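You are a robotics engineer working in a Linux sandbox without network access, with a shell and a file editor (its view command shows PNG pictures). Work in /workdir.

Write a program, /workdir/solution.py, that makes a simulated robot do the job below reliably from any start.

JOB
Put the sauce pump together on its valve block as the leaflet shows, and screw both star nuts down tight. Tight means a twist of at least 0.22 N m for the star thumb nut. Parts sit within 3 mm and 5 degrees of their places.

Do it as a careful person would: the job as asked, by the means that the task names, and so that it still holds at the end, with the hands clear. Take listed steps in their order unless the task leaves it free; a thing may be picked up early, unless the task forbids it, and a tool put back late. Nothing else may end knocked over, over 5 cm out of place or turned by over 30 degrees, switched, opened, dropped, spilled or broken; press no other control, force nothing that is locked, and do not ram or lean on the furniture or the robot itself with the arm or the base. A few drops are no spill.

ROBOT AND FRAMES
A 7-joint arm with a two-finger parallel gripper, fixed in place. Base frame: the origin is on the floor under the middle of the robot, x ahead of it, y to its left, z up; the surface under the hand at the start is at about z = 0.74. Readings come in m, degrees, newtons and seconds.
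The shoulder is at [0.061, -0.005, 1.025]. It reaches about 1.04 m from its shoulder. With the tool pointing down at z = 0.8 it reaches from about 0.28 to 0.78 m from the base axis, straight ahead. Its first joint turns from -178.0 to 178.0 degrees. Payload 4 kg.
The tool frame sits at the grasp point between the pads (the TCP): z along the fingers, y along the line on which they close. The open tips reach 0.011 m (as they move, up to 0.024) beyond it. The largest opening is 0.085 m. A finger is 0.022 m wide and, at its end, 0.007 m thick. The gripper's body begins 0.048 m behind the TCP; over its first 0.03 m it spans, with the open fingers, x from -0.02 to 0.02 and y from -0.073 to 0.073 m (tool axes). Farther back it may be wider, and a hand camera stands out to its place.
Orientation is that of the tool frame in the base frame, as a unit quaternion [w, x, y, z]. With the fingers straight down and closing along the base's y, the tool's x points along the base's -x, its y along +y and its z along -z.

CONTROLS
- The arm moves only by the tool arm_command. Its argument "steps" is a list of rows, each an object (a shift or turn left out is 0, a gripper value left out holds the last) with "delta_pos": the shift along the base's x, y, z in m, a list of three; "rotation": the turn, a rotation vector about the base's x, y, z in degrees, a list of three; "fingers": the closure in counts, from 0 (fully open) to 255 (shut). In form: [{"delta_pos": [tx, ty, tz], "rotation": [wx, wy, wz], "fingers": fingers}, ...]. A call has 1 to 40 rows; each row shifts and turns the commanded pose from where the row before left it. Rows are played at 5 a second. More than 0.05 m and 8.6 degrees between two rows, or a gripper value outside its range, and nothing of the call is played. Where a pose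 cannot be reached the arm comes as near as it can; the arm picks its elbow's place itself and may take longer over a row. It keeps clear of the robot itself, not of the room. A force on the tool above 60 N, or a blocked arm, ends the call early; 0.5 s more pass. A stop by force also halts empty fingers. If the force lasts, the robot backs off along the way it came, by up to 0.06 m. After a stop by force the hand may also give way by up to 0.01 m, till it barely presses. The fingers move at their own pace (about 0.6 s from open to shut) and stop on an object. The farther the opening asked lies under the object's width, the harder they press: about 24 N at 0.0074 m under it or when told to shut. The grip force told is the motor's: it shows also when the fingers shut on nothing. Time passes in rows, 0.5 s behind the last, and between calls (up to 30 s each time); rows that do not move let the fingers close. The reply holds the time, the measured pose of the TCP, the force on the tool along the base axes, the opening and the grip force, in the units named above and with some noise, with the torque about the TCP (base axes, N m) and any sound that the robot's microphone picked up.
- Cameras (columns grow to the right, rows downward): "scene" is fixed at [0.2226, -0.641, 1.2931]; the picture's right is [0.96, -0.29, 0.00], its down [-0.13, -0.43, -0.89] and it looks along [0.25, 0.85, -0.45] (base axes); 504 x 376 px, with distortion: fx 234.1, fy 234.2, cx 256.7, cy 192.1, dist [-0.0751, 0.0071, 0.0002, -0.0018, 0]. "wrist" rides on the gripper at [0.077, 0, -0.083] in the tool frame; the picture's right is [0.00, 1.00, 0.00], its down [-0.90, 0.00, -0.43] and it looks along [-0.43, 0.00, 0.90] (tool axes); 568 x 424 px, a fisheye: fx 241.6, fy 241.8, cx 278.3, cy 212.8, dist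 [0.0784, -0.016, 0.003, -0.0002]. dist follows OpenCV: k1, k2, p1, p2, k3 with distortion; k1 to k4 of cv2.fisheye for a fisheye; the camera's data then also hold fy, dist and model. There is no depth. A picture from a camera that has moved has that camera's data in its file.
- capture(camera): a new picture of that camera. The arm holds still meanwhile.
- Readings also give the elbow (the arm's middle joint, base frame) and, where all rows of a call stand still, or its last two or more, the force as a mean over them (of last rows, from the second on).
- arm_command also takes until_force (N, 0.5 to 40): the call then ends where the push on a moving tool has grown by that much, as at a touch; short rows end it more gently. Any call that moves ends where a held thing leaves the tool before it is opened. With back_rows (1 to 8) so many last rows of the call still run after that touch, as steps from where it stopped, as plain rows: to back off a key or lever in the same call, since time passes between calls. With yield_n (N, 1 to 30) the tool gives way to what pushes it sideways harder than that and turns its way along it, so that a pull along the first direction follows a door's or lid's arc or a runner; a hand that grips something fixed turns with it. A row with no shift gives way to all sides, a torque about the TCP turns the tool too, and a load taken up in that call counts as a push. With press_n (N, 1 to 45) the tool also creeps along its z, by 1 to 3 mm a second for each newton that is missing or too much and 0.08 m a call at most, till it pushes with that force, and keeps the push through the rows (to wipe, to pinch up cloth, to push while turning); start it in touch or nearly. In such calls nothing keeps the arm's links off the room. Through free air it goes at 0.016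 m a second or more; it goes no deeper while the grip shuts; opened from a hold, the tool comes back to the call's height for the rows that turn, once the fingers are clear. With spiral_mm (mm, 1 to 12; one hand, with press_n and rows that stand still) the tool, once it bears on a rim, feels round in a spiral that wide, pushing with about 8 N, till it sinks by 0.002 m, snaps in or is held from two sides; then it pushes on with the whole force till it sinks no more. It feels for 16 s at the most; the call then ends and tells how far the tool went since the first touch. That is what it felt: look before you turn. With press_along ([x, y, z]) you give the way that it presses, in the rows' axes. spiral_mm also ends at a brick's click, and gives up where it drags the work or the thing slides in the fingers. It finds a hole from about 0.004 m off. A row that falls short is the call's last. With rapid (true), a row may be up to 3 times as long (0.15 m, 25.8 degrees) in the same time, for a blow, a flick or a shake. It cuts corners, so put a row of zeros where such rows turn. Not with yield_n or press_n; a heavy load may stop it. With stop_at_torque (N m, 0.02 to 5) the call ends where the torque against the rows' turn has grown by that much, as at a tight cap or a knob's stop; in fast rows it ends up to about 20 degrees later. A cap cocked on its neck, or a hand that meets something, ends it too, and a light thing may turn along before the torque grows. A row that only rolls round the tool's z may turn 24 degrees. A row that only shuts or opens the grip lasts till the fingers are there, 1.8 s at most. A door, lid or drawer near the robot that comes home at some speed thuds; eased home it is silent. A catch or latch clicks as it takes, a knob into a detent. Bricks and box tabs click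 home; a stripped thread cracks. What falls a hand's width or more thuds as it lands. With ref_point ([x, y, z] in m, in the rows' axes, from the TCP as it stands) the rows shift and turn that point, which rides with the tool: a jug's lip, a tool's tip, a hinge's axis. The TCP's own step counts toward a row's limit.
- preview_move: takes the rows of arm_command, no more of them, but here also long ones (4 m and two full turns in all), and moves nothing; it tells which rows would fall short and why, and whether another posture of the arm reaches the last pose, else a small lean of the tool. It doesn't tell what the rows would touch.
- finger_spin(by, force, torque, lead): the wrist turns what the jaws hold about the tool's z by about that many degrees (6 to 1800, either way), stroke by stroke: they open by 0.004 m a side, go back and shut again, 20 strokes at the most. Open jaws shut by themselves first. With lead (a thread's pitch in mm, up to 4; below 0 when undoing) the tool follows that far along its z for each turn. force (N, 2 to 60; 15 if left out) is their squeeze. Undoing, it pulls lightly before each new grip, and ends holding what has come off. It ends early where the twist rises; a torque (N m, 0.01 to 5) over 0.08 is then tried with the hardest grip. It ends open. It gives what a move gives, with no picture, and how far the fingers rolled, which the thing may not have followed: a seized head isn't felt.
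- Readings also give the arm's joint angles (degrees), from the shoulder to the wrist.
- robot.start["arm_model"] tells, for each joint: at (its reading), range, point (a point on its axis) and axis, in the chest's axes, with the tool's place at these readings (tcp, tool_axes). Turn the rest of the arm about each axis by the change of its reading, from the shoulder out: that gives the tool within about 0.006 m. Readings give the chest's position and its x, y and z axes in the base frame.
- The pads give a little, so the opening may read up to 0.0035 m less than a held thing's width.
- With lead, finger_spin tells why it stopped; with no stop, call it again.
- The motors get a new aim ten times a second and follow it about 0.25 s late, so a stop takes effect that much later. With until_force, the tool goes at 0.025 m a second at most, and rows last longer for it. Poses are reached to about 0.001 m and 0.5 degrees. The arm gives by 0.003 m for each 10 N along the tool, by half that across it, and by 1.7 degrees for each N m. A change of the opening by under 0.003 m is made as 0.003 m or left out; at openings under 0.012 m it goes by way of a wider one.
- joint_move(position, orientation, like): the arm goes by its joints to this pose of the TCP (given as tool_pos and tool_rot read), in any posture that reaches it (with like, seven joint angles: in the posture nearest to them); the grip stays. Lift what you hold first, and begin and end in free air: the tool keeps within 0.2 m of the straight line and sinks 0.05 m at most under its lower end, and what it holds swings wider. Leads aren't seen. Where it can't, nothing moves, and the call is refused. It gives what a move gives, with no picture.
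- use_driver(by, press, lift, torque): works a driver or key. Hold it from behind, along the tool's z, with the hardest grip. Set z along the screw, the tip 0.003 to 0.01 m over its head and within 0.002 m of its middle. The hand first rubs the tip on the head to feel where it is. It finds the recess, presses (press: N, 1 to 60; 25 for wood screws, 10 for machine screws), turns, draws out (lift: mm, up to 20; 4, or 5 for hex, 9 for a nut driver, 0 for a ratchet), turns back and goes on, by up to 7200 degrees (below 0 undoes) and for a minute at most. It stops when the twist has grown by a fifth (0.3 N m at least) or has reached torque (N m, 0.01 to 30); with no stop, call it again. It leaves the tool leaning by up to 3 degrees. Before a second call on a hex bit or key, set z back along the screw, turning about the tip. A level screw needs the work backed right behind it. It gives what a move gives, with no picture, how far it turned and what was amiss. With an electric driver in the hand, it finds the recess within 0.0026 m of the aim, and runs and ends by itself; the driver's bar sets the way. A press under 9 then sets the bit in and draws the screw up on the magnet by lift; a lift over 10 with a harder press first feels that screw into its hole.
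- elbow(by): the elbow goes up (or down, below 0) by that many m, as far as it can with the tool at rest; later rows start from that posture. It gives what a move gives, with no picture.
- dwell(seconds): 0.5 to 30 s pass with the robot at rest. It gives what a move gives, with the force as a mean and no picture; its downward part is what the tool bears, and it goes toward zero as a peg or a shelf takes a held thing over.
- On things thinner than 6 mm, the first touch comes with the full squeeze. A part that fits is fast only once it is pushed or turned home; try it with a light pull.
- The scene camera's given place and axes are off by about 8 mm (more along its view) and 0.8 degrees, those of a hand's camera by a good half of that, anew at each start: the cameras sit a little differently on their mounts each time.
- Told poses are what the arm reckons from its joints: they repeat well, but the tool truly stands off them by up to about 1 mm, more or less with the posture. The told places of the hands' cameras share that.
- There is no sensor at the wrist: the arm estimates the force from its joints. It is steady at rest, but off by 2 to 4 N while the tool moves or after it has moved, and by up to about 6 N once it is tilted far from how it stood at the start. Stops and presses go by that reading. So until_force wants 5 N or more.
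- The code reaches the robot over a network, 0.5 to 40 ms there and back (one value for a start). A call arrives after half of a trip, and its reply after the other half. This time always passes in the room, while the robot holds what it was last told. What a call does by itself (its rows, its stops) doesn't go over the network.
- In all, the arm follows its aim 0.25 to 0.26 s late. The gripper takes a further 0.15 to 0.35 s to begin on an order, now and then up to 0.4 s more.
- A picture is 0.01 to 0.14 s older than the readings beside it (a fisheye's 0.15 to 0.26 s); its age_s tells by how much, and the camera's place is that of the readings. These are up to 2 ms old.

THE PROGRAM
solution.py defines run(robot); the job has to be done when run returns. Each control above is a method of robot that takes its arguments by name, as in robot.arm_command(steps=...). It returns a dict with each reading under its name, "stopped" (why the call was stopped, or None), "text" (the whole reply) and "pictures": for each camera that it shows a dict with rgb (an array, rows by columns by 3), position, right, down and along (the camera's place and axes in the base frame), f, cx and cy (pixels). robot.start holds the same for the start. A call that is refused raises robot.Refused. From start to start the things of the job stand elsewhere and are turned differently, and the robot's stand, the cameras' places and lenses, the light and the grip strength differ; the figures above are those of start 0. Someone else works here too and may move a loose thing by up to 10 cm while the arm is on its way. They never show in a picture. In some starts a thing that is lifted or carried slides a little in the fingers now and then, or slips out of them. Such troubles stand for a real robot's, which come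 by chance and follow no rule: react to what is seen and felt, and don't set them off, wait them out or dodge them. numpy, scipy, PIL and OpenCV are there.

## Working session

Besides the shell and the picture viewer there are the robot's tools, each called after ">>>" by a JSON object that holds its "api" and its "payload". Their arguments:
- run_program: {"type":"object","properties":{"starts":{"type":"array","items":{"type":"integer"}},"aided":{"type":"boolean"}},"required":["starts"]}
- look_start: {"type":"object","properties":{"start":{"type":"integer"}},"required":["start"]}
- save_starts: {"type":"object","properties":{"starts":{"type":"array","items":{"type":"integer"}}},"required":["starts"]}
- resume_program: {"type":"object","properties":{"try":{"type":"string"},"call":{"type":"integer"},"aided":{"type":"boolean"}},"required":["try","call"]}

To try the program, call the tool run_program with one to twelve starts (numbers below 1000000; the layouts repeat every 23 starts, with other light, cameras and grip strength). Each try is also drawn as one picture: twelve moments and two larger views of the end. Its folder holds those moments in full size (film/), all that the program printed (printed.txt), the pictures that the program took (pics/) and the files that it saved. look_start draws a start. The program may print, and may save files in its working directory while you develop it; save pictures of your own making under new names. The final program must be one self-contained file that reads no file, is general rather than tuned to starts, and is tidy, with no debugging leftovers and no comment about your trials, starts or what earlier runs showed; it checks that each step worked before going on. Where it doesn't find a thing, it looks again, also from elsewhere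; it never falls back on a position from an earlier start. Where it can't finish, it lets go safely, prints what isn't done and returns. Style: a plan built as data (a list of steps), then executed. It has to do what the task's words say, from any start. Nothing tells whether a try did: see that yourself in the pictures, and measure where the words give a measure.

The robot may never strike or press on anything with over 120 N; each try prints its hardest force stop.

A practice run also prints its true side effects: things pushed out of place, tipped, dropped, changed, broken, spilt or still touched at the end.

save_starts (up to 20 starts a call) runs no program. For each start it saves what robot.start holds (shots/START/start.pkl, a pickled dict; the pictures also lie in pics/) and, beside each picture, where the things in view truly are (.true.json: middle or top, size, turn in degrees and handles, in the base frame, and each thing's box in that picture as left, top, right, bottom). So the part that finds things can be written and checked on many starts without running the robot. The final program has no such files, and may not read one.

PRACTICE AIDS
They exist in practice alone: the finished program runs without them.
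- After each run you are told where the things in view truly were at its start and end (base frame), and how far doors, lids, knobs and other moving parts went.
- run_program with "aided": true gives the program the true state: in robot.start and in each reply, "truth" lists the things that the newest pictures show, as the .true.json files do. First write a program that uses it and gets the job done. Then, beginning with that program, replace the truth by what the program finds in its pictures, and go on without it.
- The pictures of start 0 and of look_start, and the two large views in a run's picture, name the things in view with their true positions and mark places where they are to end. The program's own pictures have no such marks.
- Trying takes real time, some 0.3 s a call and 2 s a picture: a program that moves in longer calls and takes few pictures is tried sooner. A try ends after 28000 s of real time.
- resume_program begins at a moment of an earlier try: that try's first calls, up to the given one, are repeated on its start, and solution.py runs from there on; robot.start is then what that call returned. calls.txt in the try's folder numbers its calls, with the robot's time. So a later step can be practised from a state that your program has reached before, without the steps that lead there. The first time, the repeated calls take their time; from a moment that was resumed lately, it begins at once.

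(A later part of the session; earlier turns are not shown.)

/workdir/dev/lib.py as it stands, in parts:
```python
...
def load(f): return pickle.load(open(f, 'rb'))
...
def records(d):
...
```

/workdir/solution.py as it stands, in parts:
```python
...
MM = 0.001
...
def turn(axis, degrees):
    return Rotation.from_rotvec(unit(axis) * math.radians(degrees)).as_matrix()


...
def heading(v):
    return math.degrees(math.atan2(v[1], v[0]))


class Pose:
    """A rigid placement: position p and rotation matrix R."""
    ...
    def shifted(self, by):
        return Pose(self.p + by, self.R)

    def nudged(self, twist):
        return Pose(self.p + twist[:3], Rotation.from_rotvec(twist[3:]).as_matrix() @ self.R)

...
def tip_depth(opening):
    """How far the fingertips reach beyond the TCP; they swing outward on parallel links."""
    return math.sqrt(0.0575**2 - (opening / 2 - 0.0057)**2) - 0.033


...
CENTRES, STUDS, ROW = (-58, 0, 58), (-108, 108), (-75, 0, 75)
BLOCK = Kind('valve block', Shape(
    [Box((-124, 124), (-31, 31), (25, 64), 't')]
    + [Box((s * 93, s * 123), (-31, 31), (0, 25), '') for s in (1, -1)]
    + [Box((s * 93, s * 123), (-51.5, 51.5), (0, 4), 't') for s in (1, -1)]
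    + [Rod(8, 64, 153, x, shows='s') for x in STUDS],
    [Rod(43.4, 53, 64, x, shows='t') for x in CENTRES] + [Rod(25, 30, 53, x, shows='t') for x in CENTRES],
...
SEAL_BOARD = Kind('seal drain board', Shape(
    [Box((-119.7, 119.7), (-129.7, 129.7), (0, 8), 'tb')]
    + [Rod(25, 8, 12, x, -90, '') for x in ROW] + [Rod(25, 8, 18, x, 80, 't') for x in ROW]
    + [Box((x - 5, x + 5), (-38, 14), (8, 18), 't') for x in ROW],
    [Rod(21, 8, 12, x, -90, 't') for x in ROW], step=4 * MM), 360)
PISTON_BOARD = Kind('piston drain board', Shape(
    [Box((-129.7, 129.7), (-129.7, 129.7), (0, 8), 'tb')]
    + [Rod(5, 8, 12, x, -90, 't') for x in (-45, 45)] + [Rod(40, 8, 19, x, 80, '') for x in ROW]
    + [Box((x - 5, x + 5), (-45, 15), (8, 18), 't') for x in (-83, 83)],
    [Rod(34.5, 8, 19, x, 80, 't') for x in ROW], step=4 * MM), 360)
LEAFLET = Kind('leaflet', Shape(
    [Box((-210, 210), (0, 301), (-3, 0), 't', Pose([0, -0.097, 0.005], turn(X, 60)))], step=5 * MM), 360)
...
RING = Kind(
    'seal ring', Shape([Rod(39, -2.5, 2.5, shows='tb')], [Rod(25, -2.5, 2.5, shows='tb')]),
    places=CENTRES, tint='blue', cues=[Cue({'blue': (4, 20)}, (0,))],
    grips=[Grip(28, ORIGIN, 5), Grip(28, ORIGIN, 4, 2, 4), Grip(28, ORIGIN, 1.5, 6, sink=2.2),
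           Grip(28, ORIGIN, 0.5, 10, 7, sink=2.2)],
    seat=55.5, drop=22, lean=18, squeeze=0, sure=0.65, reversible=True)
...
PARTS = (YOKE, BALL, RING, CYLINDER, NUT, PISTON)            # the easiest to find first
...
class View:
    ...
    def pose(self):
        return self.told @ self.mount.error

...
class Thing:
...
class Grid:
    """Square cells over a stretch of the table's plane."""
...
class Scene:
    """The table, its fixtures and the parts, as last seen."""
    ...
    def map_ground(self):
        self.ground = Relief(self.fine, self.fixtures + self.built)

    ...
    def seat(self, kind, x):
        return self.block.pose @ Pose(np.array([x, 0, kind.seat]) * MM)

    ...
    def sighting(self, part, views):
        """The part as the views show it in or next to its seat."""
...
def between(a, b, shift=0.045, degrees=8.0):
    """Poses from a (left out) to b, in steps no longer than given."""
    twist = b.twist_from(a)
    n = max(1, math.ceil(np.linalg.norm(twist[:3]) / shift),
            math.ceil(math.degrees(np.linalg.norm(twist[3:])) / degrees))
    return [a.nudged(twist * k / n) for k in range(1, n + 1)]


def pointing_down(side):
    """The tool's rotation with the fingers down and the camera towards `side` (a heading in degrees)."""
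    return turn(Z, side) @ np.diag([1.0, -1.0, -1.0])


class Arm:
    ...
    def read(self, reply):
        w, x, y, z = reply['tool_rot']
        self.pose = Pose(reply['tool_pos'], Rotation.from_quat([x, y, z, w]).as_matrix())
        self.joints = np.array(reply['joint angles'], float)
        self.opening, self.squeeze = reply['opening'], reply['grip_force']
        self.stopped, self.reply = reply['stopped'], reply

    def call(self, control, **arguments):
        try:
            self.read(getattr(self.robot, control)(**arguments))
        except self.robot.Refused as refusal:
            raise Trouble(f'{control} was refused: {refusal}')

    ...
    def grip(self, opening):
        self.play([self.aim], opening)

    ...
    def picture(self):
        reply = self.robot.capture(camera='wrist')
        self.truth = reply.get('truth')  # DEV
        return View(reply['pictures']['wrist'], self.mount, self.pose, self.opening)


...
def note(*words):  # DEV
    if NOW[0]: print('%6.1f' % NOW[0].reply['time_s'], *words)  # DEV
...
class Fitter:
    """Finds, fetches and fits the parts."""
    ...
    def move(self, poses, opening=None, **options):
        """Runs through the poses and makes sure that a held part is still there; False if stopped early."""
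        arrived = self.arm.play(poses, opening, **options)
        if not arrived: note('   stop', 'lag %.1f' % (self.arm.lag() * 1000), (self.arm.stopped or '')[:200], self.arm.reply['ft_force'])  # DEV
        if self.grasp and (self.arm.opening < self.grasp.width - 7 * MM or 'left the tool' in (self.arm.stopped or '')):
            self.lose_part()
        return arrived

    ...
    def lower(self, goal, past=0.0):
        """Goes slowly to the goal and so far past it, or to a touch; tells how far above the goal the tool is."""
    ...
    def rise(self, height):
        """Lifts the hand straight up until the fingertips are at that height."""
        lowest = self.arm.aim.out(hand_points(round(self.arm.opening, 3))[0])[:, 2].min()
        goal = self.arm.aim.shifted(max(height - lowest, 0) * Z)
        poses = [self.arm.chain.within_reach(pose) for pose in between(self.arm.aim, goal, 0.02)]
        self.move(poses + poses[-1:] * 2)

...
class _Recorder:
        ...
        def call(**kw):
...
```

```bash
cd /workdir && cat src/h_grasp.py dev/wrap.py dev/lib.py dev/sub.py dev/sumlog.py dev/build.sh
```

```text
# ---------------------------------------------------------------- choosing grasps

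FLIP = np.diag([1.0, -1.0, -1.0])


@dataclass
class Grasp:
    """A part as the hand takes it: the tool's pose, and the part's pose in the tool's frame."""
    part: Thing
    grip: Grip
    tool: Pose
    held: Pose
    cost: float
    opening: float = 0.0

    @property
    def kind(self):
        return self.part.kind

    @property
    def width(self):
        return self.grip.width * MM

    @property
    def release(self):
        """The opening at which the fingers are clear of the part."""
        return (self.width if self.kind.squeeze else 2 * self.kind.shape.reach) + 10 * MM

    def at(self, pose):
        """The part at that pose, shaped as it is between the fingers."""
        shape = self.kind.shape
        return Thing(self.kind, pose, form=None if self.kind.squeeze else Squashed(shape, self.width / shape.reach / 2))


@dataclass
class Placing:
    """Where a held part is to rest, and how far above that it has to be let go."""
    cost: float = math.inf
    goal: Pose = None
    drop: float = 0.0


def crowding(tool, opening, relief):
    """0 where the hand has ample room, more as it gets tight, and infinite where it would touch."""
    tips, body = (tool.out(points) for points in hand_points(round(opening, 3)))
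    for cost, margin in ((0, 6 * MM), (1.5, 4 * MM), (4, 2 * MM)):
        if relief.gap(tips, margin).min() > 0.8 * MM and relief.gap(body, 2 * margin).min() > 2 * margin:
            return cost
    return math.inf


def candidates(part):
    """Every grasp of the part that comes from above, whether there is room for it or not."""
    kind, axis = part.kind, Z if part.kind is BALL else part.pose.axis
    frame = part.pose.R
    if not kind.repeat:
        level = unit(np.cross(Z, axis)) if abs(axis[2]) < 0.999 else unit(np.cross(axis, X))
        frame = np.stack([np.cross(level, axis), level, axis], 1)
    leans = [turn(Y, lean) for lean in range(-56, 57, 8)]
    for grip in kind.grips:
        point = part.pose.p + frame @ grip.point * MM
        for spin, roll, aside in itertools.product(grip.spins, grip.rolls, {grip.aside, -grip.aside}):
            spun, rolled = frame @ turn(Z, spin), turn(X, roll)
            closing = spun @ Y
            down = -axis * np.sign(axis[2]) if abs(axis[2]) > 0.85 else unit(closing * closing[2] - Z)
            for lean in leans if abs(closing[2]) < 0.65 else ():
                square = np.stack([np.cross(closing, down), closing, down], 1) @ lean
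                slant = angle(square @ rolled @ Z, -Z)
                if slant > 58:
                    continue
                offset = np.array([aside, 0, grip.depth]) * MM - tip_depth(grip.width * MM) * Z
                held = Pose(point + square @ offset, square).inverse() @ Pose(part.pose.p, frame if kind.repeat else spun)
                if kind is BALL or (kind.reversible and held.axis[2] > 0):
                    held.R = FLIP if kind is BALL else held.R @ FLIP
                tool = Pose(point + square @ rolled @ offset, square @ rolled)
                yield Grasp(part, grip, tool, held, grip.cost + abs(roll) / 2 + (slant / 14)**1.5)


class Planner:
    """Weighs grasps and placings by the room round the hand and the ease of the arm's posture."""

    def __init__(self, arm, scene, part, failures=()):
        self.arm, self.scene, self.part, self.failures = arm, scene, part, failures
        self.slack = float(part.in_hand)      # limits are less strict once the part is held
        self.wrist = arm.chain.inverse([arm.aim])[0][0, 6]
        self.crowded, self.relief = scene.relief(), scene.relief(without=part)

    def strain(self, tools, rise):
        """How awkward each pose is for the arm, which has to rise straight up from it."""
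        chain = self.arm.chain
        q, room = chain.inverse(tools)
        room = np.minimum(room, chain.inverse([tool.shifted(rise * Z) for tool in tools])[1])
        joints = chain.forward(q)[2]
        forearm = joints[:, 3] + np.linspace(0, 1, 6)[:, None, None] * (joints[:, 5] - joints[:, 3])
        free = (room > 6) & (self.relief.gap(forearm, 0.05).min(0) > 0.05)
        costs = 4 * ramp(room, 30, 6)**2 + np.abs(q[:, 6] - self.wrist) / 150
        for failure in self.failures:
            costs += [3 * (np.linalg.norm(tool.p - failure.p) < 0.02 and abs(tool.R[:, 1] @ failure.R[:, 1]) > 0.9
                           and tool.axis @ failure.axis > 0.98) for tool in tools]
        return np.where(free, costs, math.inf)

    def obscured(self, tool, points):
        """The share of the points that the studs would hide from the hand's camera."""
        block = self.scene.block.pose
        return ROUND_STUDS.hides(block.into(points), block.into(tool.out(self.arm.mount.told.p))).mean()

    def placing(self, grasp, goals, drop, rise, opening):
        """The best of the goals for a part held like this."""
        tools, best = [goal @ grasp.held.inverse() for goal in goals], Placing()
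        tips = hand_points(round(grasp.width, 3))[0]
        costs = self.strain(tools, rise) if tools else []
        for k in np.argsort(costs):
            if costs[k] >= best.cost:
                break
            above = max(1 * MM - self.relief.gap(tools[k].out(tips), 6 * MM).min(), 0)
            if above <= drop + (0.5 + 2.5 * self.slack) * MM:
                tool = tools[k].shifted(above * Z)
                body = goals[k].out(grasp.kind.shape.core)
                cost = (costs[k] + 2 * max(above - drop, 0) / MM + max(crowding(tool, gape, self.relief) for gape in (grasp.width, opening))
                        + 6 * self.obscured(tool.shifted(0.02 * Z), np.vstack([body, body + (above + 0.02) * Z])))
                if cost < best.cost:
                    best = Placing(cost, goals[k], above)
        return best

    def seating(self, grasp, seat):
        kind = grasp.kind
        if seat is None or angle(grasp.held.axis, -Z) > kind.lean * (1 + 0.15 * self.slack):
            return Placing()
        goals = [seat @ Pose(R=turn(Z, spin)) for spin in range(0, 360, 180 if kind is YOKE else 15)]
        return self.placing(grasp, goals, kind.drop * MM, (kind.drop + kind.lead_in + 15) * MM, grasp.release)

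    @cached_property
    def spots(self):
        """Some bare places on the table within easy reach."""
        places = self.scene.plan.points(0)
        bare = self.scene.on_table(places, 0.03) & (self.relief.gap(places + MM * Z, 2 * MM) > 0)
        room = cv2.distanceTransform(np.uint8(bare), cv2.DIST_L2, 5) * self.scene.plan.cell
        reach = np.linalg.norm((places - self.arm.chain.shoulder)[..., :2], axis=2)
        merit = np.minimum(room, 0.09) - 0.03 * np.linalg.norm(places - self.scene.block.pose.p, axis=2)
        return self.scene.plan.peaks(np.where((room > 0.035) & (abs(reach - 0.48) < 0.15), merit, -1), 0.04, -0.5)[:4]

    def can_be_stood_up(self, lying):
        """Whether the hand could later take a part that lies like this at a slant."""
        down, level = -unit(lying.axis + 0.9 * Z), np.cross(Z, lying.axis)
        tool = Pose(lying.p - 0.035 * down, np.stack([np.cross(level, down), level, down], 1))
        return self.strain([tool], 0.045)[0] < 4 and crowding(tool, 0.05, self.relief) == 0

    def rests(self, rotations):
        """Poses in which the part, turned in those ways, would touch the table at a bare place."""
        goals = []
        for R in rotations:
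            specks = self.part.shape.specks @ R.T
            goals += [Pose(p, R) for p in self.spots - Z * specks[:, 2].min()
                      if self.relief.gap(p + specks, 12 * MM).min() > -MM]
        return goals

    def staging(self, grasp, upright, drop=1.5 * MM):
        """The best way to set the part down on the table, upright or on its side."""
        back = -grasp.held.R[2]
        up = Z if upright else unit(back * [1, 1, 0])
        can_lie = grasp.grip.lays and grasp.kind in (CYLINDER, PISTON, NUT)
        if angle(up, back) > 58.5 + 5 * self.slack or not (upright or can_lie):
            return Placing()
        goals = self.rests([turn(Z, yaw) @ swing(up, Z) for yaw in range(0, 360, 30)])
        if not upright:
            goals = [goal for goal in goals if self.can_be_stood_up(goal)] or goals
        return self.placing(grasp, goals, drop, 0.04, grasp.opening)

    def riddance(self, grasp):
        """A way to set the part down: upright, else on its side, else just as it hangs in the fingers."""
        for upright, drop in ((True, 1.5 * MM), (True, 6 * MM), (False, 6 * MM)):
            placing = self.staging(grasp, upright, drop)
            if placing.goal:
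                return placing
        goals = self.rests([pointing_down(side) @ grasp.held.R for side in range(0, 360, 30)])
        return self.placing(grasp, goals, 0.025, 0.04, grasp.release)

    def room_to_take(self, grasp):
        """How tight it is for the fingers to come down round the part and close; sets the opening for that."""
        best, swept = math.inf, crowding(grasp.tool, grasp.width, self.relief)
        for extra in (0, 8, 16, 26):
            opening = min(grasp.release + extra * MM, Arm.WIDEST)
            if swept < best:
                swept = max(swept, crowding(grasp.tool, opening, self.relief))
                cost = max(swept, crowding(grasp.tool, opening, self.crowded))
                if cost < best:
                    best, grasp.opening = cost, opening
        return best

    def grasp(self, seat):
        """The best grasp: one that takes the part to its seat, or else to a better place on the table."""
        grasps, best, least = list(candidates(self.part)), None, math.inf
        costs = np.array([grasp.cost for grasp in grasps]) + self.strain([grasp.tool for grasp in grasps], 0.045)
        onward = {}
        for k in np.argsort(costs):
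            grasp = grasps[k]
            if costs[k] >= least:
                break
            key = (id(grasp.grip), *np.round(grasp.held.p / MM), *np.round(grasp.held.axis * 50))
            if costs[k] + onward.get(key, 0) >= least:
                continue
            eye = grasp.tool.out(self.arm.mount.told.p) + 0.04 * Z
            grasp.cost = costs[k] + self.room_to_take(grasp) + 2 * self.scene.block.hides(self.part.pose.p, eye)
            if grasp.cost < least and key not in onward:
                onward[key] = self.seating(grasp, seat).cost
                for upright, extra in ((True, 12), (False, 30)):
                    if onward[key] > extra:
                        onward[key] = min(onward[key], extra + self.staging(grasp, upright).cost)
            grasp.cost += onward.get(key, 0)
            if grasp.cost < least:
                best, least = grasp, grasp.cost
        return best




# ---- development wrapper (not part of the final program)
import pickle as _pickle, sys as _sys, time as _time, traceback as _tb
class _Recorder:
    def __init__(s, robot):
        s._r = robot; s.start = robot.start; s.Refused = robot.Refused; s._f = open('rec.pkl', 'wb'); s.n = 0; s.t0 = _time.time(); s.spent = {}
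        s._save('start', {}, robot.start)
    def _save(s, name, kw, rep):
        rep = dict(rep)
        if rep.get('pictures'):
            rep['pictures'] = {k: {**v, 'rgb': cv2.imencode('.png', v['rgb'])[1]} for k, v in rep['pictures'].items() if k == 'wrist'}
        _pickle.dump((name, kw, rep), s._f); s._f.flush()
    def __getattr__(s, name):
        def call(**kw):
            t = _time.time(); s.n += 1
            try: rep = getattr(s._r, name)(**kw)
            except s.Refused as e:
                s._save(name, kw, {'refused': str(e)}); raise
            s.spent[name] = s.spent.get(name, 0) + _time.time() - t
            s._save(name, kw, rep)
            if rep.get('time_s', 0) > 1700: raise RuntimeError('dev time cap')
            return rep
        return call
_run = run
def run(robot):
    global REC
    out = _sys.stdout; _sys.stdout = open('log.txt', 'w', buffering=1)
    np.set_printoptions(suppress=True, precision=4, linewidth=200)
    REC = _Recorder(robot)
    try: _run(REC)
    except Exception:
        print(_tb.format_exc()); print('CRASH', _tb.format_exc()[-300:], file=out)
    print('real %.0f cpu %.0f' % (_time.time() - REC.t0, _time.process_time()), {k: round(v) for k, v in REC.spent.items()}, 't0 %.0f' % REC.t0)
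    _sys.stdout.close(); _sys.stdout = out
import glob, pickle, sys, os, time, json
_src = ''.join(open(f).read() for f in sorted(glob.glob('/workdir/src/*.py')))
open('/tmp/_all.py','w').write(_src)
exec(compile(_src, '/tmp/_all.py', 'exec'))
np.set_printoptions(suppress=True, precision=4, linewidth=200)
def load(f): return pickle.load(open(f, 'rb'))
def montage(ims, out, cols=2, scale=1.0):
    ims=[cv2.resize(i,None,fx=scale,fy=scale,interpolation=cv2.INTER_CUBIC) if scale!=1 else i for i in ims]
    h=max(i.shape[0] for i in ims); w=max(i.shape[1] for i in ims)
    rows=(len(ims)+cols-1)//cols
    M=np.zeros((rows*h,cols*w,3),np.uint8)
    for k,i in enumerate(ims): M[(k//cols)*h:(k//cols)*h+i.shape[0],(k%cols)*w:(k%cols)*w+i.shape[1]]=i
    cv2.imwrite(out,M[:,:,::-1])
def records(d):
    out=[]
    with open(d+'/rec.pkl','rb') as f:
        while True:
            try: r=pickle.load(f)
            except Exception: break
            for p in (r[2].get('pictures') or {}).values():
                if p['rgb'].ndim<3: p['rgb']=cv2.imdecode(p['rgb'],cv2.IMREAD_UNCHANGED)
            out.append(r)
    return out
def rpose(rep):
    w,x,y,z=rep['tool_rot']; return Pose(rep['tool_pos'],Rotation.from_quat([x,y,z,w]).as_matrix())
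def recviews(d,mount=None):
    V=[]
    for name,kw,rep in records(d):
        mount=mount or Mount(rpose(rep).inverse()@told_pose(rep['pictures']['wrist']))
        if 'tool_rot' in rep: last=rep
        if rep.get('pictures') and 'wrist' in rep['pictures']:
            v=View(rep['pictures']['wrist'],mount,rpose(last),last['opening']); v.truth=rep.get('truth'); V.append(v)
    return V
def surveydir(s): return glob.glob('/workdir/runs/00[789]_start%d'%s)[0]
def alltruth(V):
    T={}
    for v in V:
        for t in v.truth or []: T[(t['name'],tuple(t['centre']))]=t
    return list(T.values())
def draw(v,things,scale=2,crop=None,color=(255,0,255)):
    im=cv2.resize(v.rgb,None,fx=scale,fy=scale,interpolation=cv2.INTER_CUBIC)
    for t in things:
        for p in visible_edges(t,v,things)[1]: cv2.circle(im,tuple(np.round(((p+.5)*scale-.5)*8).astype(int)),6,color,-1,cv2.LINE_AA,3)
    if crop is not None:
        c=v.project(np.array(crop[0],float)); r=crop[1]
        x,y=[int(np.clip(c[k]-r[k],0,v.size[k]-2*r[k])*scale) for k in (0,1)]
        im=im[y:y+int(2*r[1]*scale),x:x+int(2*r[0]*scale)]
    return im
KINDS={k.name:k for k in (BLOCK,SEAL_BOARD,PISTON_BOARD,LEAFLET)+PARTS}
def cached_scene(s,parts=True):
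    V=recviews(surveydir(s)); e,o,T=load('/workdir/dev/scenes/%d.pkl'%s); m=V[0].mount; m.error=Pose(*e)
    sc=Scene.__new__(Scene); sc.mount=m; sc.outline=o; T=[Thing(KINDS[n],Pose(p,R)) for n,p,R in T]
    low,high=o.min(0),o.max(0); sc.plan,sc.fine=Grid(low-.03,high+.03,4*MM),Grid(low-.3,high+.3,2*MM)
    sc.block,sc.fixtures,sc.parts=T[0],T[:4],T[4:] if parts else []; sc.ground=Relief(sc.fine,sc.fixtures)
    return sc,V
import re
def run_views(d):
    """time-stamped views of a run, with its calibrated mount"""
    V=[];mount=None
    for name,kw,rep in records(d):
        mount=mount or Mount(rpose(rep).inverse()@told_pose(rep['pictures']['wrist']))
        if 'tool_rot' in rep: last=rep
        if name=='capture':
            v=View(rep['pictures']['wrist'],mount,rpose(last),last['opening']); v.t=last['time_s']; v.truth=rep.get('truth'); v.opening=last['opening']; V.append(v)
    l=[l for l in open(d+'/log.txt') if ' after ' in l][0]; n=[float(x) for x in re.findall(r'-?\d+\.?\d*',l)]
    mount.error=Pose().nudged(np.r_[np.array(n[1:4])*MM,np.radians(n[4:7])])
    for v in V: v.block=Pose(np.array(n[7:10])*MM,turn(Z,n[10]))
    return V
def at(V,t): return min(V,key=lambda v:abs(v.t-t))
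def sub(f,*pairs):
    f='/workdir/src/'+f if '/' not in f else f
    s=open(f).read()
    for a,b in pairs:
        assert s.count(a)==1,(f,s.count(a),a); s=s.replace(a,b)
    open(f,'w').write(s)
def between_(f,a,b,new):
    f='/workdir/src/'+f if '/' not in f else f
    s=open(f).read(); i=s.index(a); j=s.index(b,i) if b else len(s)
    open(f,'w').write(s[:i]+new+s[j:])
# sumlog.py RUNGLOB : compact summary of the logs
import sys,glob,re,numpy as np,collections
S=collections.defaultdict(list)
for d in sorted(glob.glob('/workdir/runs/'+sys.argv[1])):
    kind=''; out=[]
    for l in open(d+'/log.txt'):
        l=l.rstrip(); w=l.split()
        if not w: continue
        if len(w)>2 and w[1] in('grasp','seat','aside'): kind=[k for k in('ball','ring','cylinder','piston','yoke','nut') if k in l][0]
        if not re.match(r' *\d+\.\d ',l):
            if not l.startswith('real'): out.append(re.sub(r' mm along the block','',l)[:130])
            else: out.append(' '.join(w[:4]))
            continue
        m=re.search(r'TRUE (\S+) (\S+) (\S+) tilt (\d+) \((\d+)\)',l); T=np.array(m.groups(),float) if m else None
        if w[1]=='hold':
            n=[float(x) for x in re.findall(r'-?\d+\.\d+',l)]; S['hold '+kind].append(n[1])
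            if (T is not None and (np.abs(T[:3]).max()>2.4 or (kind!='ball' and min(abs(T[3]-T[4]),abs(180-T[3]-T[4]))>3))) or max(map(abs,n[2:5]))>1.5 or '| B' in l: out.append(kind+l[:150])
        if w[1]=='sighting':
            S['sight '+kind].append(float(w[2]))
            if float(w[2])<0.45 or (T is not None and np.abs(T[:3]).max()>2.6): out.append(kind+l[:150])
        if w[1]=='left' and '/' in l and kind not in('ball','ring'):
            z=float(w[4].split('/')[0]); S['left '+kind].append(z)
            if z>1.8: out.append(kind+l[:60])
        if w[1] in('spiral','repose','aside','tamped','round'): out.append(kind+l[:80])
        if w[1]=='stop' and 'as much as was asked' not in l: out.append(kind+l[:150])
    print('==',d.split('/')[-1]); last=None
    for o in out[:int(sys.argv[2]) if len(sys.argv)>2 else 14]+out[-2:][max(0,2-(len(out)-(int(sys.argv[2]) if len(sys.argv)>2 else 14))):]:
        if o!=last: print('  ',re.sub(' +',' ',o))
        last=o
print('; '.join('%s %.2f/%.2f/%.2f'%(k,min(v),np.median(v),max(v)) for k,v in sorted(S.items())))
#!/bin/bash
cd /workdir; cat src/*.py "$@" dev/wrap.py > solution.py; python3 -m pyflakes solution.py 2>/dev/null | head; python3 -c "import ast;ast.parse(open('solution.py').read())"
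```

```bash
cd /workdir && for s in 28 29 30 35; do echo == $s; grep -n -B3 -A3 tamped runs/014_start$s/log.txt | cut -c1-150; done; grep -n "" runs/014_start28/calls.txt | sed -n '100,104p'; cat src/e_fit.py | sed -n 1,60p
```

```text
== 28
64- 165.8    sighting 0.58 337 0.0 -0.1 -0.1/-0.0 -0.1 -0.0 | TRUE 2.3 4.1 7.4 tilt 29 (0)
65- 169.2    stop lag 1.7 stopped in row 7: the force on the tool changed by as much as was asked; the commanded pose now lies on the row's line, as f
66- 170.3    stop lag 2.0 stopped in row 3: the force on the tool changed by as much as was asked; the commanded pose now lies on the row's line, as f
67: 170.3    tamped 10.2
68- 172.7    sighting 0.52 366 -0.2 0.3 -0.0/-0.0 -0.1 -0.0 | TRUE 1.3 3.1 7.4 tilt 22 (0)
69- 175.1    sighting 0.55 354 -0.3 0.2 -0.1/-0.1 -0.0 0.0 | TRUE 1.3 3.1 7.4 tilt 22 (0)
70- 181.5    sighting 0.66 321 0.6 0.2 -0.2/0.1 0.0 -0.0 | TRUE 1.3 3.1 7.4 tilt 22 (0)
== 29
63- 181.8    sighting 0.53 382 0.5 -0.1 -0.1/0.0 0.1 0.0 | TRUE 2.1 3.8 7.5 tilt 27 (0)
64- 185.1    stop lag 1.6 stopped in row 6: the force on the tool changed by as much as was asked; the commanded pose now lies on the row's line, as f
65- 186.2    stop lag 1.9 stopped in row 3: the force on the tool changed by as much as was asked; the commanded pose now lies on the row's line, as f
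66: 186.2    tamped 10.6
67- 188.5    sighting 0.53 354 0.1 -0.0 -0.2/0.0 0.1 -0.0 | TRUE 1.1 2.8 6.5 tilt 21 (0)
68- 195.7    sighting 0.56 374 -0.2 0.7 -0.1/-0.1 -0.1 -0.0 | TRUE 1.1 2.8 6.5 tilt 21 (0)
69- 202.0    sighting 0.70 341 0.6 0.2 -0.2/0.1 -0.0 0.0 | TRUE 1.1 2.8 6.5 tilt 21 (0)
== 30
63- 170.1    left 0.3 0.3 -1.9/-0.3 0.0 -0.2 | [-0.4, -0.7, 1.2] [0.03, -0.01, 0.09]
64- 175.7    sighting 0.53 385 0.3 0.1 -0.0/-0.0 0.1 0.0 | TRUE -3.1 3.8 7.5 tilt 31 (0)
65- 178.8    stop lag 2.0 stopped in row 6: the force on the tool changed by as much as was asked; the commanded pose now lies on the row's line, as f
66: 179.9    tamped -0.1
67- 182.3    sighting 0.90 303 0.6 1.2 -0.3/0.0 0.2 0.0 | TRUE 0.9 0.8 -0.5 tilt 0 (0)
68- 182.3 grasp seal ring [ 440.4 -464.9  760.5] tilt 0 cost 5.0 slant 8 grip 0 open 49
69- 185.9    watch seal ring True 0.90 (0.78) 0.1 0.0 -0.0/0.0 -0.0 -0.2 | TRUE 0.4 0.8 -0.4 tilt 0 (0)
== 35
79- 239.1    sighting 0.51 351 0.1 -0.1 -0.0/-0.1 0.1 -0.0 | TRUE -2.4 -4.0 7.5 tilt 31 (0)
80- 242.1    stop lag 1.1 stopped in row 5: the force on the tool changed by as much as was asked; the commanded pose now lies on the row's line, as f
81- 243.2    stop lag 1.0 stopped in row 2: the force on the tool changed by as much as was asked; the commanded pose now lies on the row's line, as f
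82: 243.2    tamped 10.3
83- 245.4    sighting 0.42 333 0.3 -0.4 -0.1/-0.1 0.0 -0.0 | TRUE -1.4 -3.0 7.5 tilt 24 (0)
84- 247.0    sighting 0.72 284 -0.2 -0.6 -0.0/-0.0 0.0 0.0 | TRUE -1.4 -3.0 7.5 tilt 24 (0)
85- 247.0 grasp pump cylinder [635.3  76.1 775. ] tilt 0 cost 0.0 slant 0 grip 0 open 58
100:100 144.4 s capture
101:101 146.4 s arm_command
102:102 146.4 s capture
103:103 147.7 s arm_command
104:104 149.8 s arm_command
# ---------------------------------------------------------------- fitting shapes to pictures

@dataclass(eq=False)
class Thing:
    kind: Kind
    pose: Pose
    score: float = 0.0
    views: tuple = ()
    seat: float = None       # mm along the block, once it is built in
    in_hand: bool = False
    form: Squashed = None

    @property
    def shape(self):
        return self.form or self.kind.shape

    @property
    def skin(self):
        return self.pose.out(self.shape.skin)

    @property
    def standing(self):
        return self.kind is BALL or abs(self.pose.axis[2]) > 0.9

    def hides(self, point, eye):
        return self.shape.hides(self.pose.into(point[None]), self.pose.into(eye))[0]


def visible_edges(thing, view, others=()):
    """The thing's edge points that this view shows: places, pixels, image normals and lengths in pixels."""
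    eye = view.pose.p
    own, tangents = thing.shape.outline(thing.pose.into(eye))
    points = thing.pose.out(own)
    pixels = view.project(points)
    keep = np.flatnonzero(view.frames(pixels))
    keep = keep[~thing.shape.hides(own[keep], thing.pose.into(eye))]
    doubtful = view.sample(view.clear, pixels[keep]) < 0.99
    if doubtful.any():
        keep = np.delete(keep, np.flatnonzero(doubtful)[view.behind_hand(points[keep[doubtful]])])
    sight = unit(thing.pose.p - eye)
    for other in others:
        aside = np.linalg.norm(np.cross(other.pose.p - eye, sight))
        if other is not thing and len(keep) and aside < other.shape.reach + thing.shape.reach:
            keep = keep[~other.shape.hides(other.pose.into(points[keep]), other.pose.into(eye))]
    along = view.project(points[keep] + 1e-4 * tangents[keep] @ thing.pose.R.T) - pixels[keep]
    lengths = np.linalg.norm(along, axis=1) * 1e4 * thing.shape.step
    return points[keep], pixels[keep], unit(along)[:, ::-1] * [1, -1], lengths


def find_edges(view, pixels, normals, reach):
    """For each edge point, the offset along its normal to the best step in the picture, and that step's size."""
    offsets = np.arange(-round(2 * reach) - 2, round(2 * reach) + 3) / 2
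    line = pixels[:, None] + offsets[:, None] * normals[:, None]
    side = (normals[:, ::-1] * [1, -1])[:, None]
    profile = sum(view.sample(view.smooth, line + k * side) for k in (-1, 0, 1)) / 3
    step = np.sqrt(((profile[:, 2:] - profile[:, :-2])**2).mean(2))
    left, middle, right = step[:, :-2], step[:, 1:-1], step[:, 2:]
    offsets = offsets[2:-2]
    merit = np.where((middle >= left) & (middle > right), middle, 0) * np.exp(-0.7 * (offsets / reach)**2)
    rows, best = np.arange(len(pixels)), merit.argmax(1)
```

```bash
cd /workdir && cat dev/test_find.py dev/test_plan.py; (python3 dev/test_find.py $(seq 23 45) > /tmp/find.txt 2>&1 &) 
```

```text
exec(open('/workdir/dev/lib.py').read())
cv2.setNumThreads(1)
for s in map(int,sys.argv[1:]):
    t0=time.time()
    V=recviews(surveydir(s)); m=V[0].mount; T=alltruth(V)
    sc=Scene(V,m); t1=time.time(); line=''
    L=[t for t in T if t['name']=='leaflet']
    le=min([np.linalg.norm(t['centre'][:2]-sc.fixtures[3].pose.p[:2]) for t in L]+[9])*1000
    bad=''
    for kind in PARTS:
        F=sc.find(kind,V,len(kind.places)); sc.parts+=F
        tt=[t for t in T if t['name']==kind.name]; E=[]
        for f in F:
            t=min(tt,key=lambda t:np.linalg.norm(t['centre']-f.pose.p)); e=(f.pose.p-t['centre'])*1000; dt=angle(f.pose.axis,Z)-t['tilt']
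            E.append(np.linalg.norm(e))
            if E[-1]>4 or (abs(dt)>4 and kind is not BALL): bad+='\n     %s at %s err %s tilt %.0f vs %d score %.2f'%(kind.name,f.pose.p.round(3),e.round(1),angle(f.pose.axis,Z),t['tilt'],f.score)
        if len(F)<len(kind.places): bad+='\n     MISSING '+kind.name
        line+=' %s %.2f'%(kind.name.split()[-1][:3],min([f.score for f in F]+[9]))
    print(s,'leaf %.2f %.0fmm'%(sc.fixtures[3].score,le),line,'%.0f+%.0fs'%(t1-t0,time.time()-t1),bad,flush=True)
    pickle.dump(((m.error.p,m.error.R),sc.outline,[(t.kind.name,t.pose.p,t.pose.R) for t in sc.things]),open('/workdir/dev/scenes/%d.pkl'%s,'wb'))
exec(open('/workdir/dev/lib.py').read())
cv2.setNumThreads(1)
class R:
    def __init__(s,st): s.start=st
SEQ=[(k,x) for k in (BALL,RING,CYLINDER,PISTON) for x in CENTRES]+[(YOKE,0)]+[(NUT,x) for x in STUDS]
for s in map(int,sys.argv[1:]):
    sc,V=cached_scene(s); arm=Arm(R(records(surveydir(s))[0][2])); out=''; t0=time.time()
    for kind,x in SEQ:
        seat=sc.block.pose@Pose([x*MM,0,kind.seat*MM])
        for it in range(4):
            loose=[p for p in sc.parts if p.kind is kind and p.seat is None]
            G=[(Planner(arm,sc,p),p) for p in loose]; G=[(pl.grasp(seat),pl) for pl,p in G]
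            ok=[g for g in G if g[0]]
            if not ok:
                p=loose[0]; out+='\n   NONE %s %s tilt %.0f'%(kind.name,p.pose.p.round(3),angle(p.pose.axis,Z)); p.pose=seat; p.seat=x; sc.map_ground(); break
            g,pl=min(ok,key=lambda g:g[0].cost); p=g.part; pc=pl.seating(g,seat)
            r=np.hypot(*(p.pose.p-arm.chain.shoulder)[:2])
            d='%s r%.2f tilt%.0f cost %.1f slant %.0f grip %d open %.0f crowd %.1f'%(kind.name.split()[-1],r,angle(p.pose.axis,Z),g.cost,angle(g.tool.axis,-Z),kind.grips.index(g.grip),g.opening*1000,pl.room_to_take(g))
            if pc.goal is not None:
                if g.cost>6 or it: out+='\n   '+d+' seat %.1f'%pc.cost
                p.pose=pc.goal; p.seat=x; sc.map_ground(); break
            pc=pl.staging(g,True); up=True
            if pc.goal is None: pc=pl.staging(g,False); up=False
            out+='\n   '+d+' STAGE %s %.1f at %s'%(up,pc.cost,pc.goal.p.round(2)); p.pose=pc.goal
            if not up and kind is PISTON:
                R_=turn(np.cross(Z,p.pose.axis),9)@p.pose.R; p.pose=Pose(sc.ground.lowered(p.pose.p[None],p.shape.specks@R_.T)[0],R_)
    print(s,s%23,'%.0fs'%(time.time()-t0),out,flush=True)
```

```bash
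cd /workdir && for p in "28 165.8" "29 181.8" "30 175.7" "35 239.1"; do set -- $p; grep -B9 " $2 s capture" runs/014_start$1/calls.txt | tr '\n' ';'; echo; done
cat > dev/mkres.py <<'EOF'
# mkres.py RUNDIR TESTFILE : solution.py that knows the block and the mount of that run and runs test(f) from TESTFILE
exec(open('/workdir/dev/lib.py').read())
d=sys.argv[1]; st=dict(records(d)[0][2]); st.pop('truth',None)
st['pictures']={'wrist':{k:v for k,v in st['pictures']['wrist'].items() if k!='rgb'}}
l=[l for l in open(d+'/log.txt') if ' after ' in l][0]; n=[float(x) for x in re.findall(r'-?\d+\.?\d*',l)]
s=int(d.split('start')[1]); e,o,T=load('/workdir/dev/scenes/%d.pkl'%(23+s%23))
def plain(x):
    if isinstance(x,np.ndarray): return x.tolist()
    if isinstance(x,dict): return {k:plain(v) for k,v in x.items()}
    if isinstance(x,(list,tuple)): return [plain(v) for v in x]
    if isinstance(x,np.generic): return x.item()
    return x
code='''
STATE=%r
def run(robot):
    np.set_printoptions(suppress=True, precision=4, linewidth=200)
    st,n,o,T=STATE
    class R0: start=st
    f=Fitter(R0); f.arm.robot=robot
    f.arm.aim=f.arm.pose; f.arm.call('dwell',seconds=0.5); f.arm.aim=f.arm.pose
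    f.arm.mount.error=Pose().nudged(np.r_[np.array(n[1:4])*MM,np.radians(n[4:7])])
    K={k.name:k for k in (BLOCK,SEAL_BOARD,PISTON_BOARD,LEAFLET)+PARTS}
    sc=Scene.__new__(Scene); sc.mount=f.arm.mount; o=np.float32(o); sc.outline=o; T=[Thing(K[k],Pose(p,R),0.6) for k,p,R in T]
    T[0].pose=Pose(np.array(n[7:10])*MM,turn(Z,n[10]))
    low,high=o.min(0),o.max(0); sc.plan,sc.fine=Grid(low-.03,high+.03,4*MM),Grid(low-.3,high+.3,2*MM)
    sc.block,sc.fixtures,sc.parts=T[0],T[:4],T[4:]; sc.map_ground(); f.scene=sc
    test(f)
'''%(plain((st,n,o,T)),)
open('/workdir/solution.py','w').write(_src+code+open(sys.argv[2]).read())
EOF
cat > dev/t_tamp.py <<'EOF'
def test(f):
    arm,sc=f.arm,f.scene
    x=min(CENTRES,key=lambda x:np.linalg.norm((sc.seat(RING,x).p-arm.pose.p)[:2]))
    ring=Thing(RING,sc.seat(RING,x),seat=x); sc.parts.append(ring)
    sc.sighting(ring,[arm.picture()])
    R=pointing_down(heading(arm.aim.R[:,0]))
    for opening in (38*MM,):
        tool=Pose(ring.pose.p+(8.5*MM+tip_depth(opening))*Z,R)
        f.move(between(arm.aim,tool.shifted(0.02*Z),0.02),opening)
        left=f.lower(tool,0); note('left',left*1000,arm.reply['ft_force'])
        sc.sighting(ring,[arm.picture()])
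        f.rise(ring.pose.p[2]+0.03); arm.grip(0.05)
        sc.sighting(ring,[arm.picture()])
EOF
sleep 200; cat /tmp/find.txt
```

```text
109 172.9 s arm_command;110 172.9 s capture;111 173.9 s arm_command;112 175.4 s arm_command;113 176.7 s arm_command;114 177.9 s arm_command;115 179.2 s arm_command;116 180.5 s arm_command;117 181.8 s arm_command;118 181.8 s capture;
111 167.2 s arm_command;112 167.2 s capture;113 168.2 s arm_command;114 170.1 s arm_command;115 171.2 s arm_command;116 172.3 s arm_command;117 173.2 s arm_command;118 174.4 s arm_command;119 175.7 s arm_command;120 175.7 s capture;
142 230.6 s arm_command;143 230.7 s capture;144 231.7 s arm_command;145 233.2 s arm_command;146 234.1 s arm_command;147 235.4 s arm_command;148 236.6 s arm_command;149 237.7 s arm_command;150 239.1 s arm_command;151 239.1 s capture;
23 leaf 0.68 1mm  bar 0.89 bal 0.79 rin 0.73 cyl 0.72 nut 0.71 pis 0.70 4+6s 
24 leaf 0.78 0mm  bar 0.88 bal 0.85 rin 0.84 cyl 0.74 nut 0.68 pis 0.49 7+16s 
25 leaf 0.77 1mm  bar 0.87 bal 0.82 rin 0.78 cyl 0.71 nut 0.70 pis 0.74 4+5s 
26 leaf 0.65 1mm  bar 0.87 bal 0.85 rin 0.80 cyl 0.74 nut 0.60 pis 0.76 5+6s 
27 leaf 0.77 0mm  bar 0.92 bal 0.86 rin 0.78 cyl 0.71 nut 0.73 pis 0.57 4+14s 
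28 leaf 0.74 0mm  bar 0.90 bal 0.87 rin 0.84 cyl 0.69 nut 0.69 pis 0.75 4+6s 
29 leaf 0.71 9mm  bar 0.90 bal 0.80 rin 0.80 cyl 0.72 nut 0.71 pis 0.53 4+15s 
30 leaf 0.74 6mm  bar 0.91 bal 0.85 rin 0.81 cyl 0.41 nut 0.59 pis 0.67 4+8s 
31 leaf 0.76 1mm  bar 0.88 bal 0.78 rin 0.84 cyl 0.75 nut 0.69 pis 0.58 5+14s 
32 leaf 0.73 2mm  bar 0.88 bal 0.86 rin 0.85 cyl 0.73 nut 0.68 pis 0.59 7+14s 
33 leaf 0.68 1mm  bar 0.89 bal 0.87 rin 0.81 cyl 0.74 nut 0.69 pis 0.53 4+14s 
34 leaf 0.75 1mm  bar 0.89 bal 0.83 rin 0.79 cyl 0.70 nut 0.69 pis 0.63 4+5s 
35 leaf 0.70 1mm  bar 0.89 bal 0.88 rin 0.82 cyl 0.73 nut 0.45 pis 0.52 5+17s 
```

```bash
cd /workdir && grep -E " 16[4-9]\.[0-9] s" runs/014_start28/calls.txt; python3 dev/mkres.py runs/014_start29 dev/t_tamp.py && python3 -m pyflakes solution.py | head -3
```

```text
116 164.5 s arm_command
117 165.8 s arm_command
118 165.9 s capture
119 167.3 s arm_command
120 169.2 s arm_command
python3.13: No module named pyflakes
```

>>> {"api": "resume_program", "payload": {"try": "014_start29", "call": 118, "aided": true}}

```text
start 29: the program ran to its end; ended at 189 s after 8 calls; force stops 0; side effects: none; picture: runs/015_start29/film.png
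truly, at the start (base frame, m): valve ball middle [0.536, 0.155, 0.751], turned -136.0 degrees; seal ring middle [0.593, 0.495, 0.76], turned 90.0 degrees; pump cylinder middle [0.426, 0.294, 0.775], turned 122.0 degrees; piston middle [0.458, -0.193, 0.792], turned -34.0 degrees; valve ball middle [0.603, 0.125, 0.751], turned -95.0 degrees; seal ring middle [0.593, 0.42, 0.76], turned 90.0 degrees; pump cylinder middle [0.779, 0.412, 0.775], turned -170.0 degrees; piston middle [0.738, 0.043, 0.784], turned 22.0 degrees; valve ball middle [0.586, 0.602, 0.751], turned 22.0 degrees; seal ring middle [0.593, 0.345, 0.76], turned 90.0 degrees; pump cylinder middle [0.738, 0.144, 0.775], turned -53.0 degrees; piston middle [0.543, 0.007, 0.751], turned 21.0 degrees; yoke bar middle [0.551, -0.267, 0.763], turned -94.0 degrees; star thumb nut middle [0.736, -0.022, 0.75], turned -166.0 degrees; star thumb nut middle [0.694, -0.223, 0.758], turned -93.0 degrees; piston drain board middle [0.57, -0.216, 0.75], turned -104.0 degrees
truly, at the end (base frame, m): valve ball middle [0.644, 0.063, 0.781], turned -151.0 degrees; seal ring middle [0.593, 0.495, 0.76], turned 90.0 degrees; pump cylinder middle [0.426, 0.294, 0.775], turned 122.0 degrees; piston middle [0.458, -0.193, 0.792], turned -34.0 degrees; valve ball middle [0.645, 0.178, 0.781], turned -156.0 degrees; seal ring middle [0.646, 0.063, 0.795], turned 30.0 degrees; pump cylinder middle [0.779, 0.412, 0.775], turned -170.0 degrees; piston middle [0.738, 0.043, 0.784], turned 22.0 degrees; valve ball middle [0.644, 0.121, 0.781], turned -23.0 degrees; seal ring middle [0.646, 0.121, 0.795], turned 72.0 degrees; pump cylinder middle [0.738, 0.144, 0.775], turned -53.0 degrees; piston middle [0.543, 0.007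, 0.751], turned 21.0 degrees; yoke bar middle [0.551, -0.267, 0.763], turned -94.0 degrees; star thumb nut middle [0.736, -0.022, 0.75], turned -166.0 degrees; star thumb nut middle [0.694, -0.223, 0.758], turned -93.0 degrees; leaflet middle [0.914, 0.133, 0.873], turned -82.0 degrees
 182.9    sighting 0.51 380 0.5 -0.0 -0.1/0.1 0.1 0.0 | TRUE 2.1 3.8 7.5 tilt 27 (0)
 186.1 left -0.04068287034042495 [0.8, 1.2, 2.0]
 186.1    sighting 0.77 314 1.8 0.2 -0.2/0.2 0.1 0.0 | TRUE 1.1 1.8 -0.5 tilt 0 (0)
 188.6    sighting 0.87 360 0.7 0.7 -0.0/0.1 0.0 0.0 | TRUE 1.1 0.8 -0.5 tilt 0 (0)
```

```bash
cd /workdir && python3 dev/mkres.py runs/014_start28 dev/t_tamp.py; tail -11 /tmp/find.txt
```

```text
     yoke bar at [ 0.809 -0.01   0.755] err [-1.2  1.8  2. ] tilt 0 vs 9 score 0.85
37 leaf 0.74 7mm  bar 0.88 bal 0.85 rin 0.83 cyl 0.67 nut 0.73 pis 0.69 7+9s 
38 leaf 0.71 3mm  bar 0.87 bal 0.85 rin 0.84 cyl 0.67 nut 0.66 pis 0.58 4+17s 
     piston at [ 0.757 -0.238  0.753] err [ 1.4 -3.3  1.8] tilt 97 vs 99 score 0.60
39 leaf 0.68 1mm  bar 0.92 bal 0.88 rin 0.81 cyl 0.69 nut 0.69 pis 0.60 6+6s 
40 leaf 0.78 2mm  bar 0.88 bal 0.77 rin 0.81 cyl 0.74 nut 0.72 pis 0.61 5+6s 
41 leaf 0.80 1mm  bar 0.89 bal 0.89 rin 0.82 cyl 0.76 nut 0.71 pis 0.70 5+6s 
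42 leaf 0.71 3mm  bar 0.87 bal 0.83 rin 0.81 cyl 0.73 nut 0.68 pis 0.51 5+15s 
43 leaf 0.71 1mm  bar 0.92 bal 0.60 rin 0.78 cyl 0.74 nut 0.65 pis 0.65 4+6s 
44 leaf 0.75 1mm  bar 0.87 bal 0.87 rin 0.82 cyl 0.73 nut 0.63 pis 0.59 5+15s 
45 leaf 0.77 1mm  bar 0.90 bal 0.81 rin 0.81 cyl 0.66 nut 0.51 pis 0.50 4+15s 
```

>>> {"api": "resume_program", "payload": {"try": "014_start28", "call": 118, "aided": true}}

```text
start 28: the program ran to its end; ended at 173 s after 8 calls; force stops 0; side effects: none; picture: runs/016_start28/film.png
truly, at the start (base frame, m): valve ball middle [0.801, 0.438, 0.751], turned -139.0 degrees; seal ring middle [0.543, 0.445, 0.76], turned 90.0 degrees; pump cylinder middle [0.665, 0.398, 0.783], turned -16.0 degrees; piston middle [0.459, 0.128, 0.784], turned 159.0 degrees; valve ball middle [0.684, 0.187, 0.751], turned 81.0 degrees; seal ring middle [0.543, 0.37, 0.76], turned 90.0 degrees; pump cylinder middle [0.759, 0.203, 0.775], turned -147.0 degrees; piston middle [0.381, 0.011, 0.784], turned 67.0 degrees; valve ball middle [0.479, -0.019, 0.751], turned -139.0 degrees; seal ring middle [0.543, 0.295, 0.76], turned 90.0 degrees; pump cylinder middle [0.38, 0.401, 0.775], turned -125.0 degrees; piston middle [0.694, 0.133, 0.784], turned -121.0 degrees; yoke bar middle [0.55, -0.104, 0.752], turned -171.0 degrees; star thumb nut middle [0.449, -0.285, 0.758], turned 148.0 degrees; star thumb nut middle [0.526, -0.386, 0.758], turned -79.0 degrees; seal drain board middle [0.555, 0.37, 0.749], turned -90.0 degrees
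truly, at the end (base frame, m): valve ball middle [0.596, 0.129, 0.781], turned -127.0 degrees; seal ring middle [0.596, 0.074, 0.803], turned 65.0 degrees; pump cylinder middle [0.665, 0.398, 0.783], turned -16.0 degrees; piston middle [0.459, 0.128, 0.784], turned 159.0 degrees; valve ball middle [0.595, 0.012, 0.781], turned 66.0 degrees; seal ring middle [0.543, 0.37, 0.76], turned 90.0 degrees; pump cylinder middle [0.759, 0.203, 0.775], turned -147.0 degrees; piston middle [0.381, 0.011, 0.784], turned 67.0 degrees; valve ball middle [0.594, 0.07, 0.781], turned -109.0 degrees; seal ring middle [0.595, 0.012, 0.795], turned 30.0 degrees; pump cylinder middle [0.38, 0.401, 0.775], turned -125.0 degrees; piston middle [0.694, 0.133, 0.784], turned -121.0 degrees; yoke bar middle [0.55, -0.104, 0.752], turned -171.0 degrees; star thumb nut middle [0.449, -0.285, 0.758], turned 148.0 degrees; star thumb nut middle [0.526, -0.386, 0.758], turned -79.0 degrees; leaflet middle [0.906, 0.132, 0.873], turned -91.0 degrees
 166.9    sighting 0.57 360 -0.3 0.0 -0.1/-0.1 -0.2 -0.0 | TRUE 2.3 4.1 7.4 tilt 29 (0)
 170.1 left -0.24068287034051394 [1.2, 3.5, 1.7]
 170.1    sighting 0.35 321 -0.3 0.6 -0.1/-0.0 -0.1 -0.0 | TRUE 1.3 3.1 7.4 tilt 27 (0)
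 172.8    sighting 0.48 357 -0.0 0.2 -0.1/-0.1 -0.1 -0.0 | TRUE 1.3 4.1 7.4 tilt 24 (0)
```

```bash
cd /workdir && python3 dev/mkres.py runs/014_start35 dev/t_tamp.py
```

```text
(no output)
```

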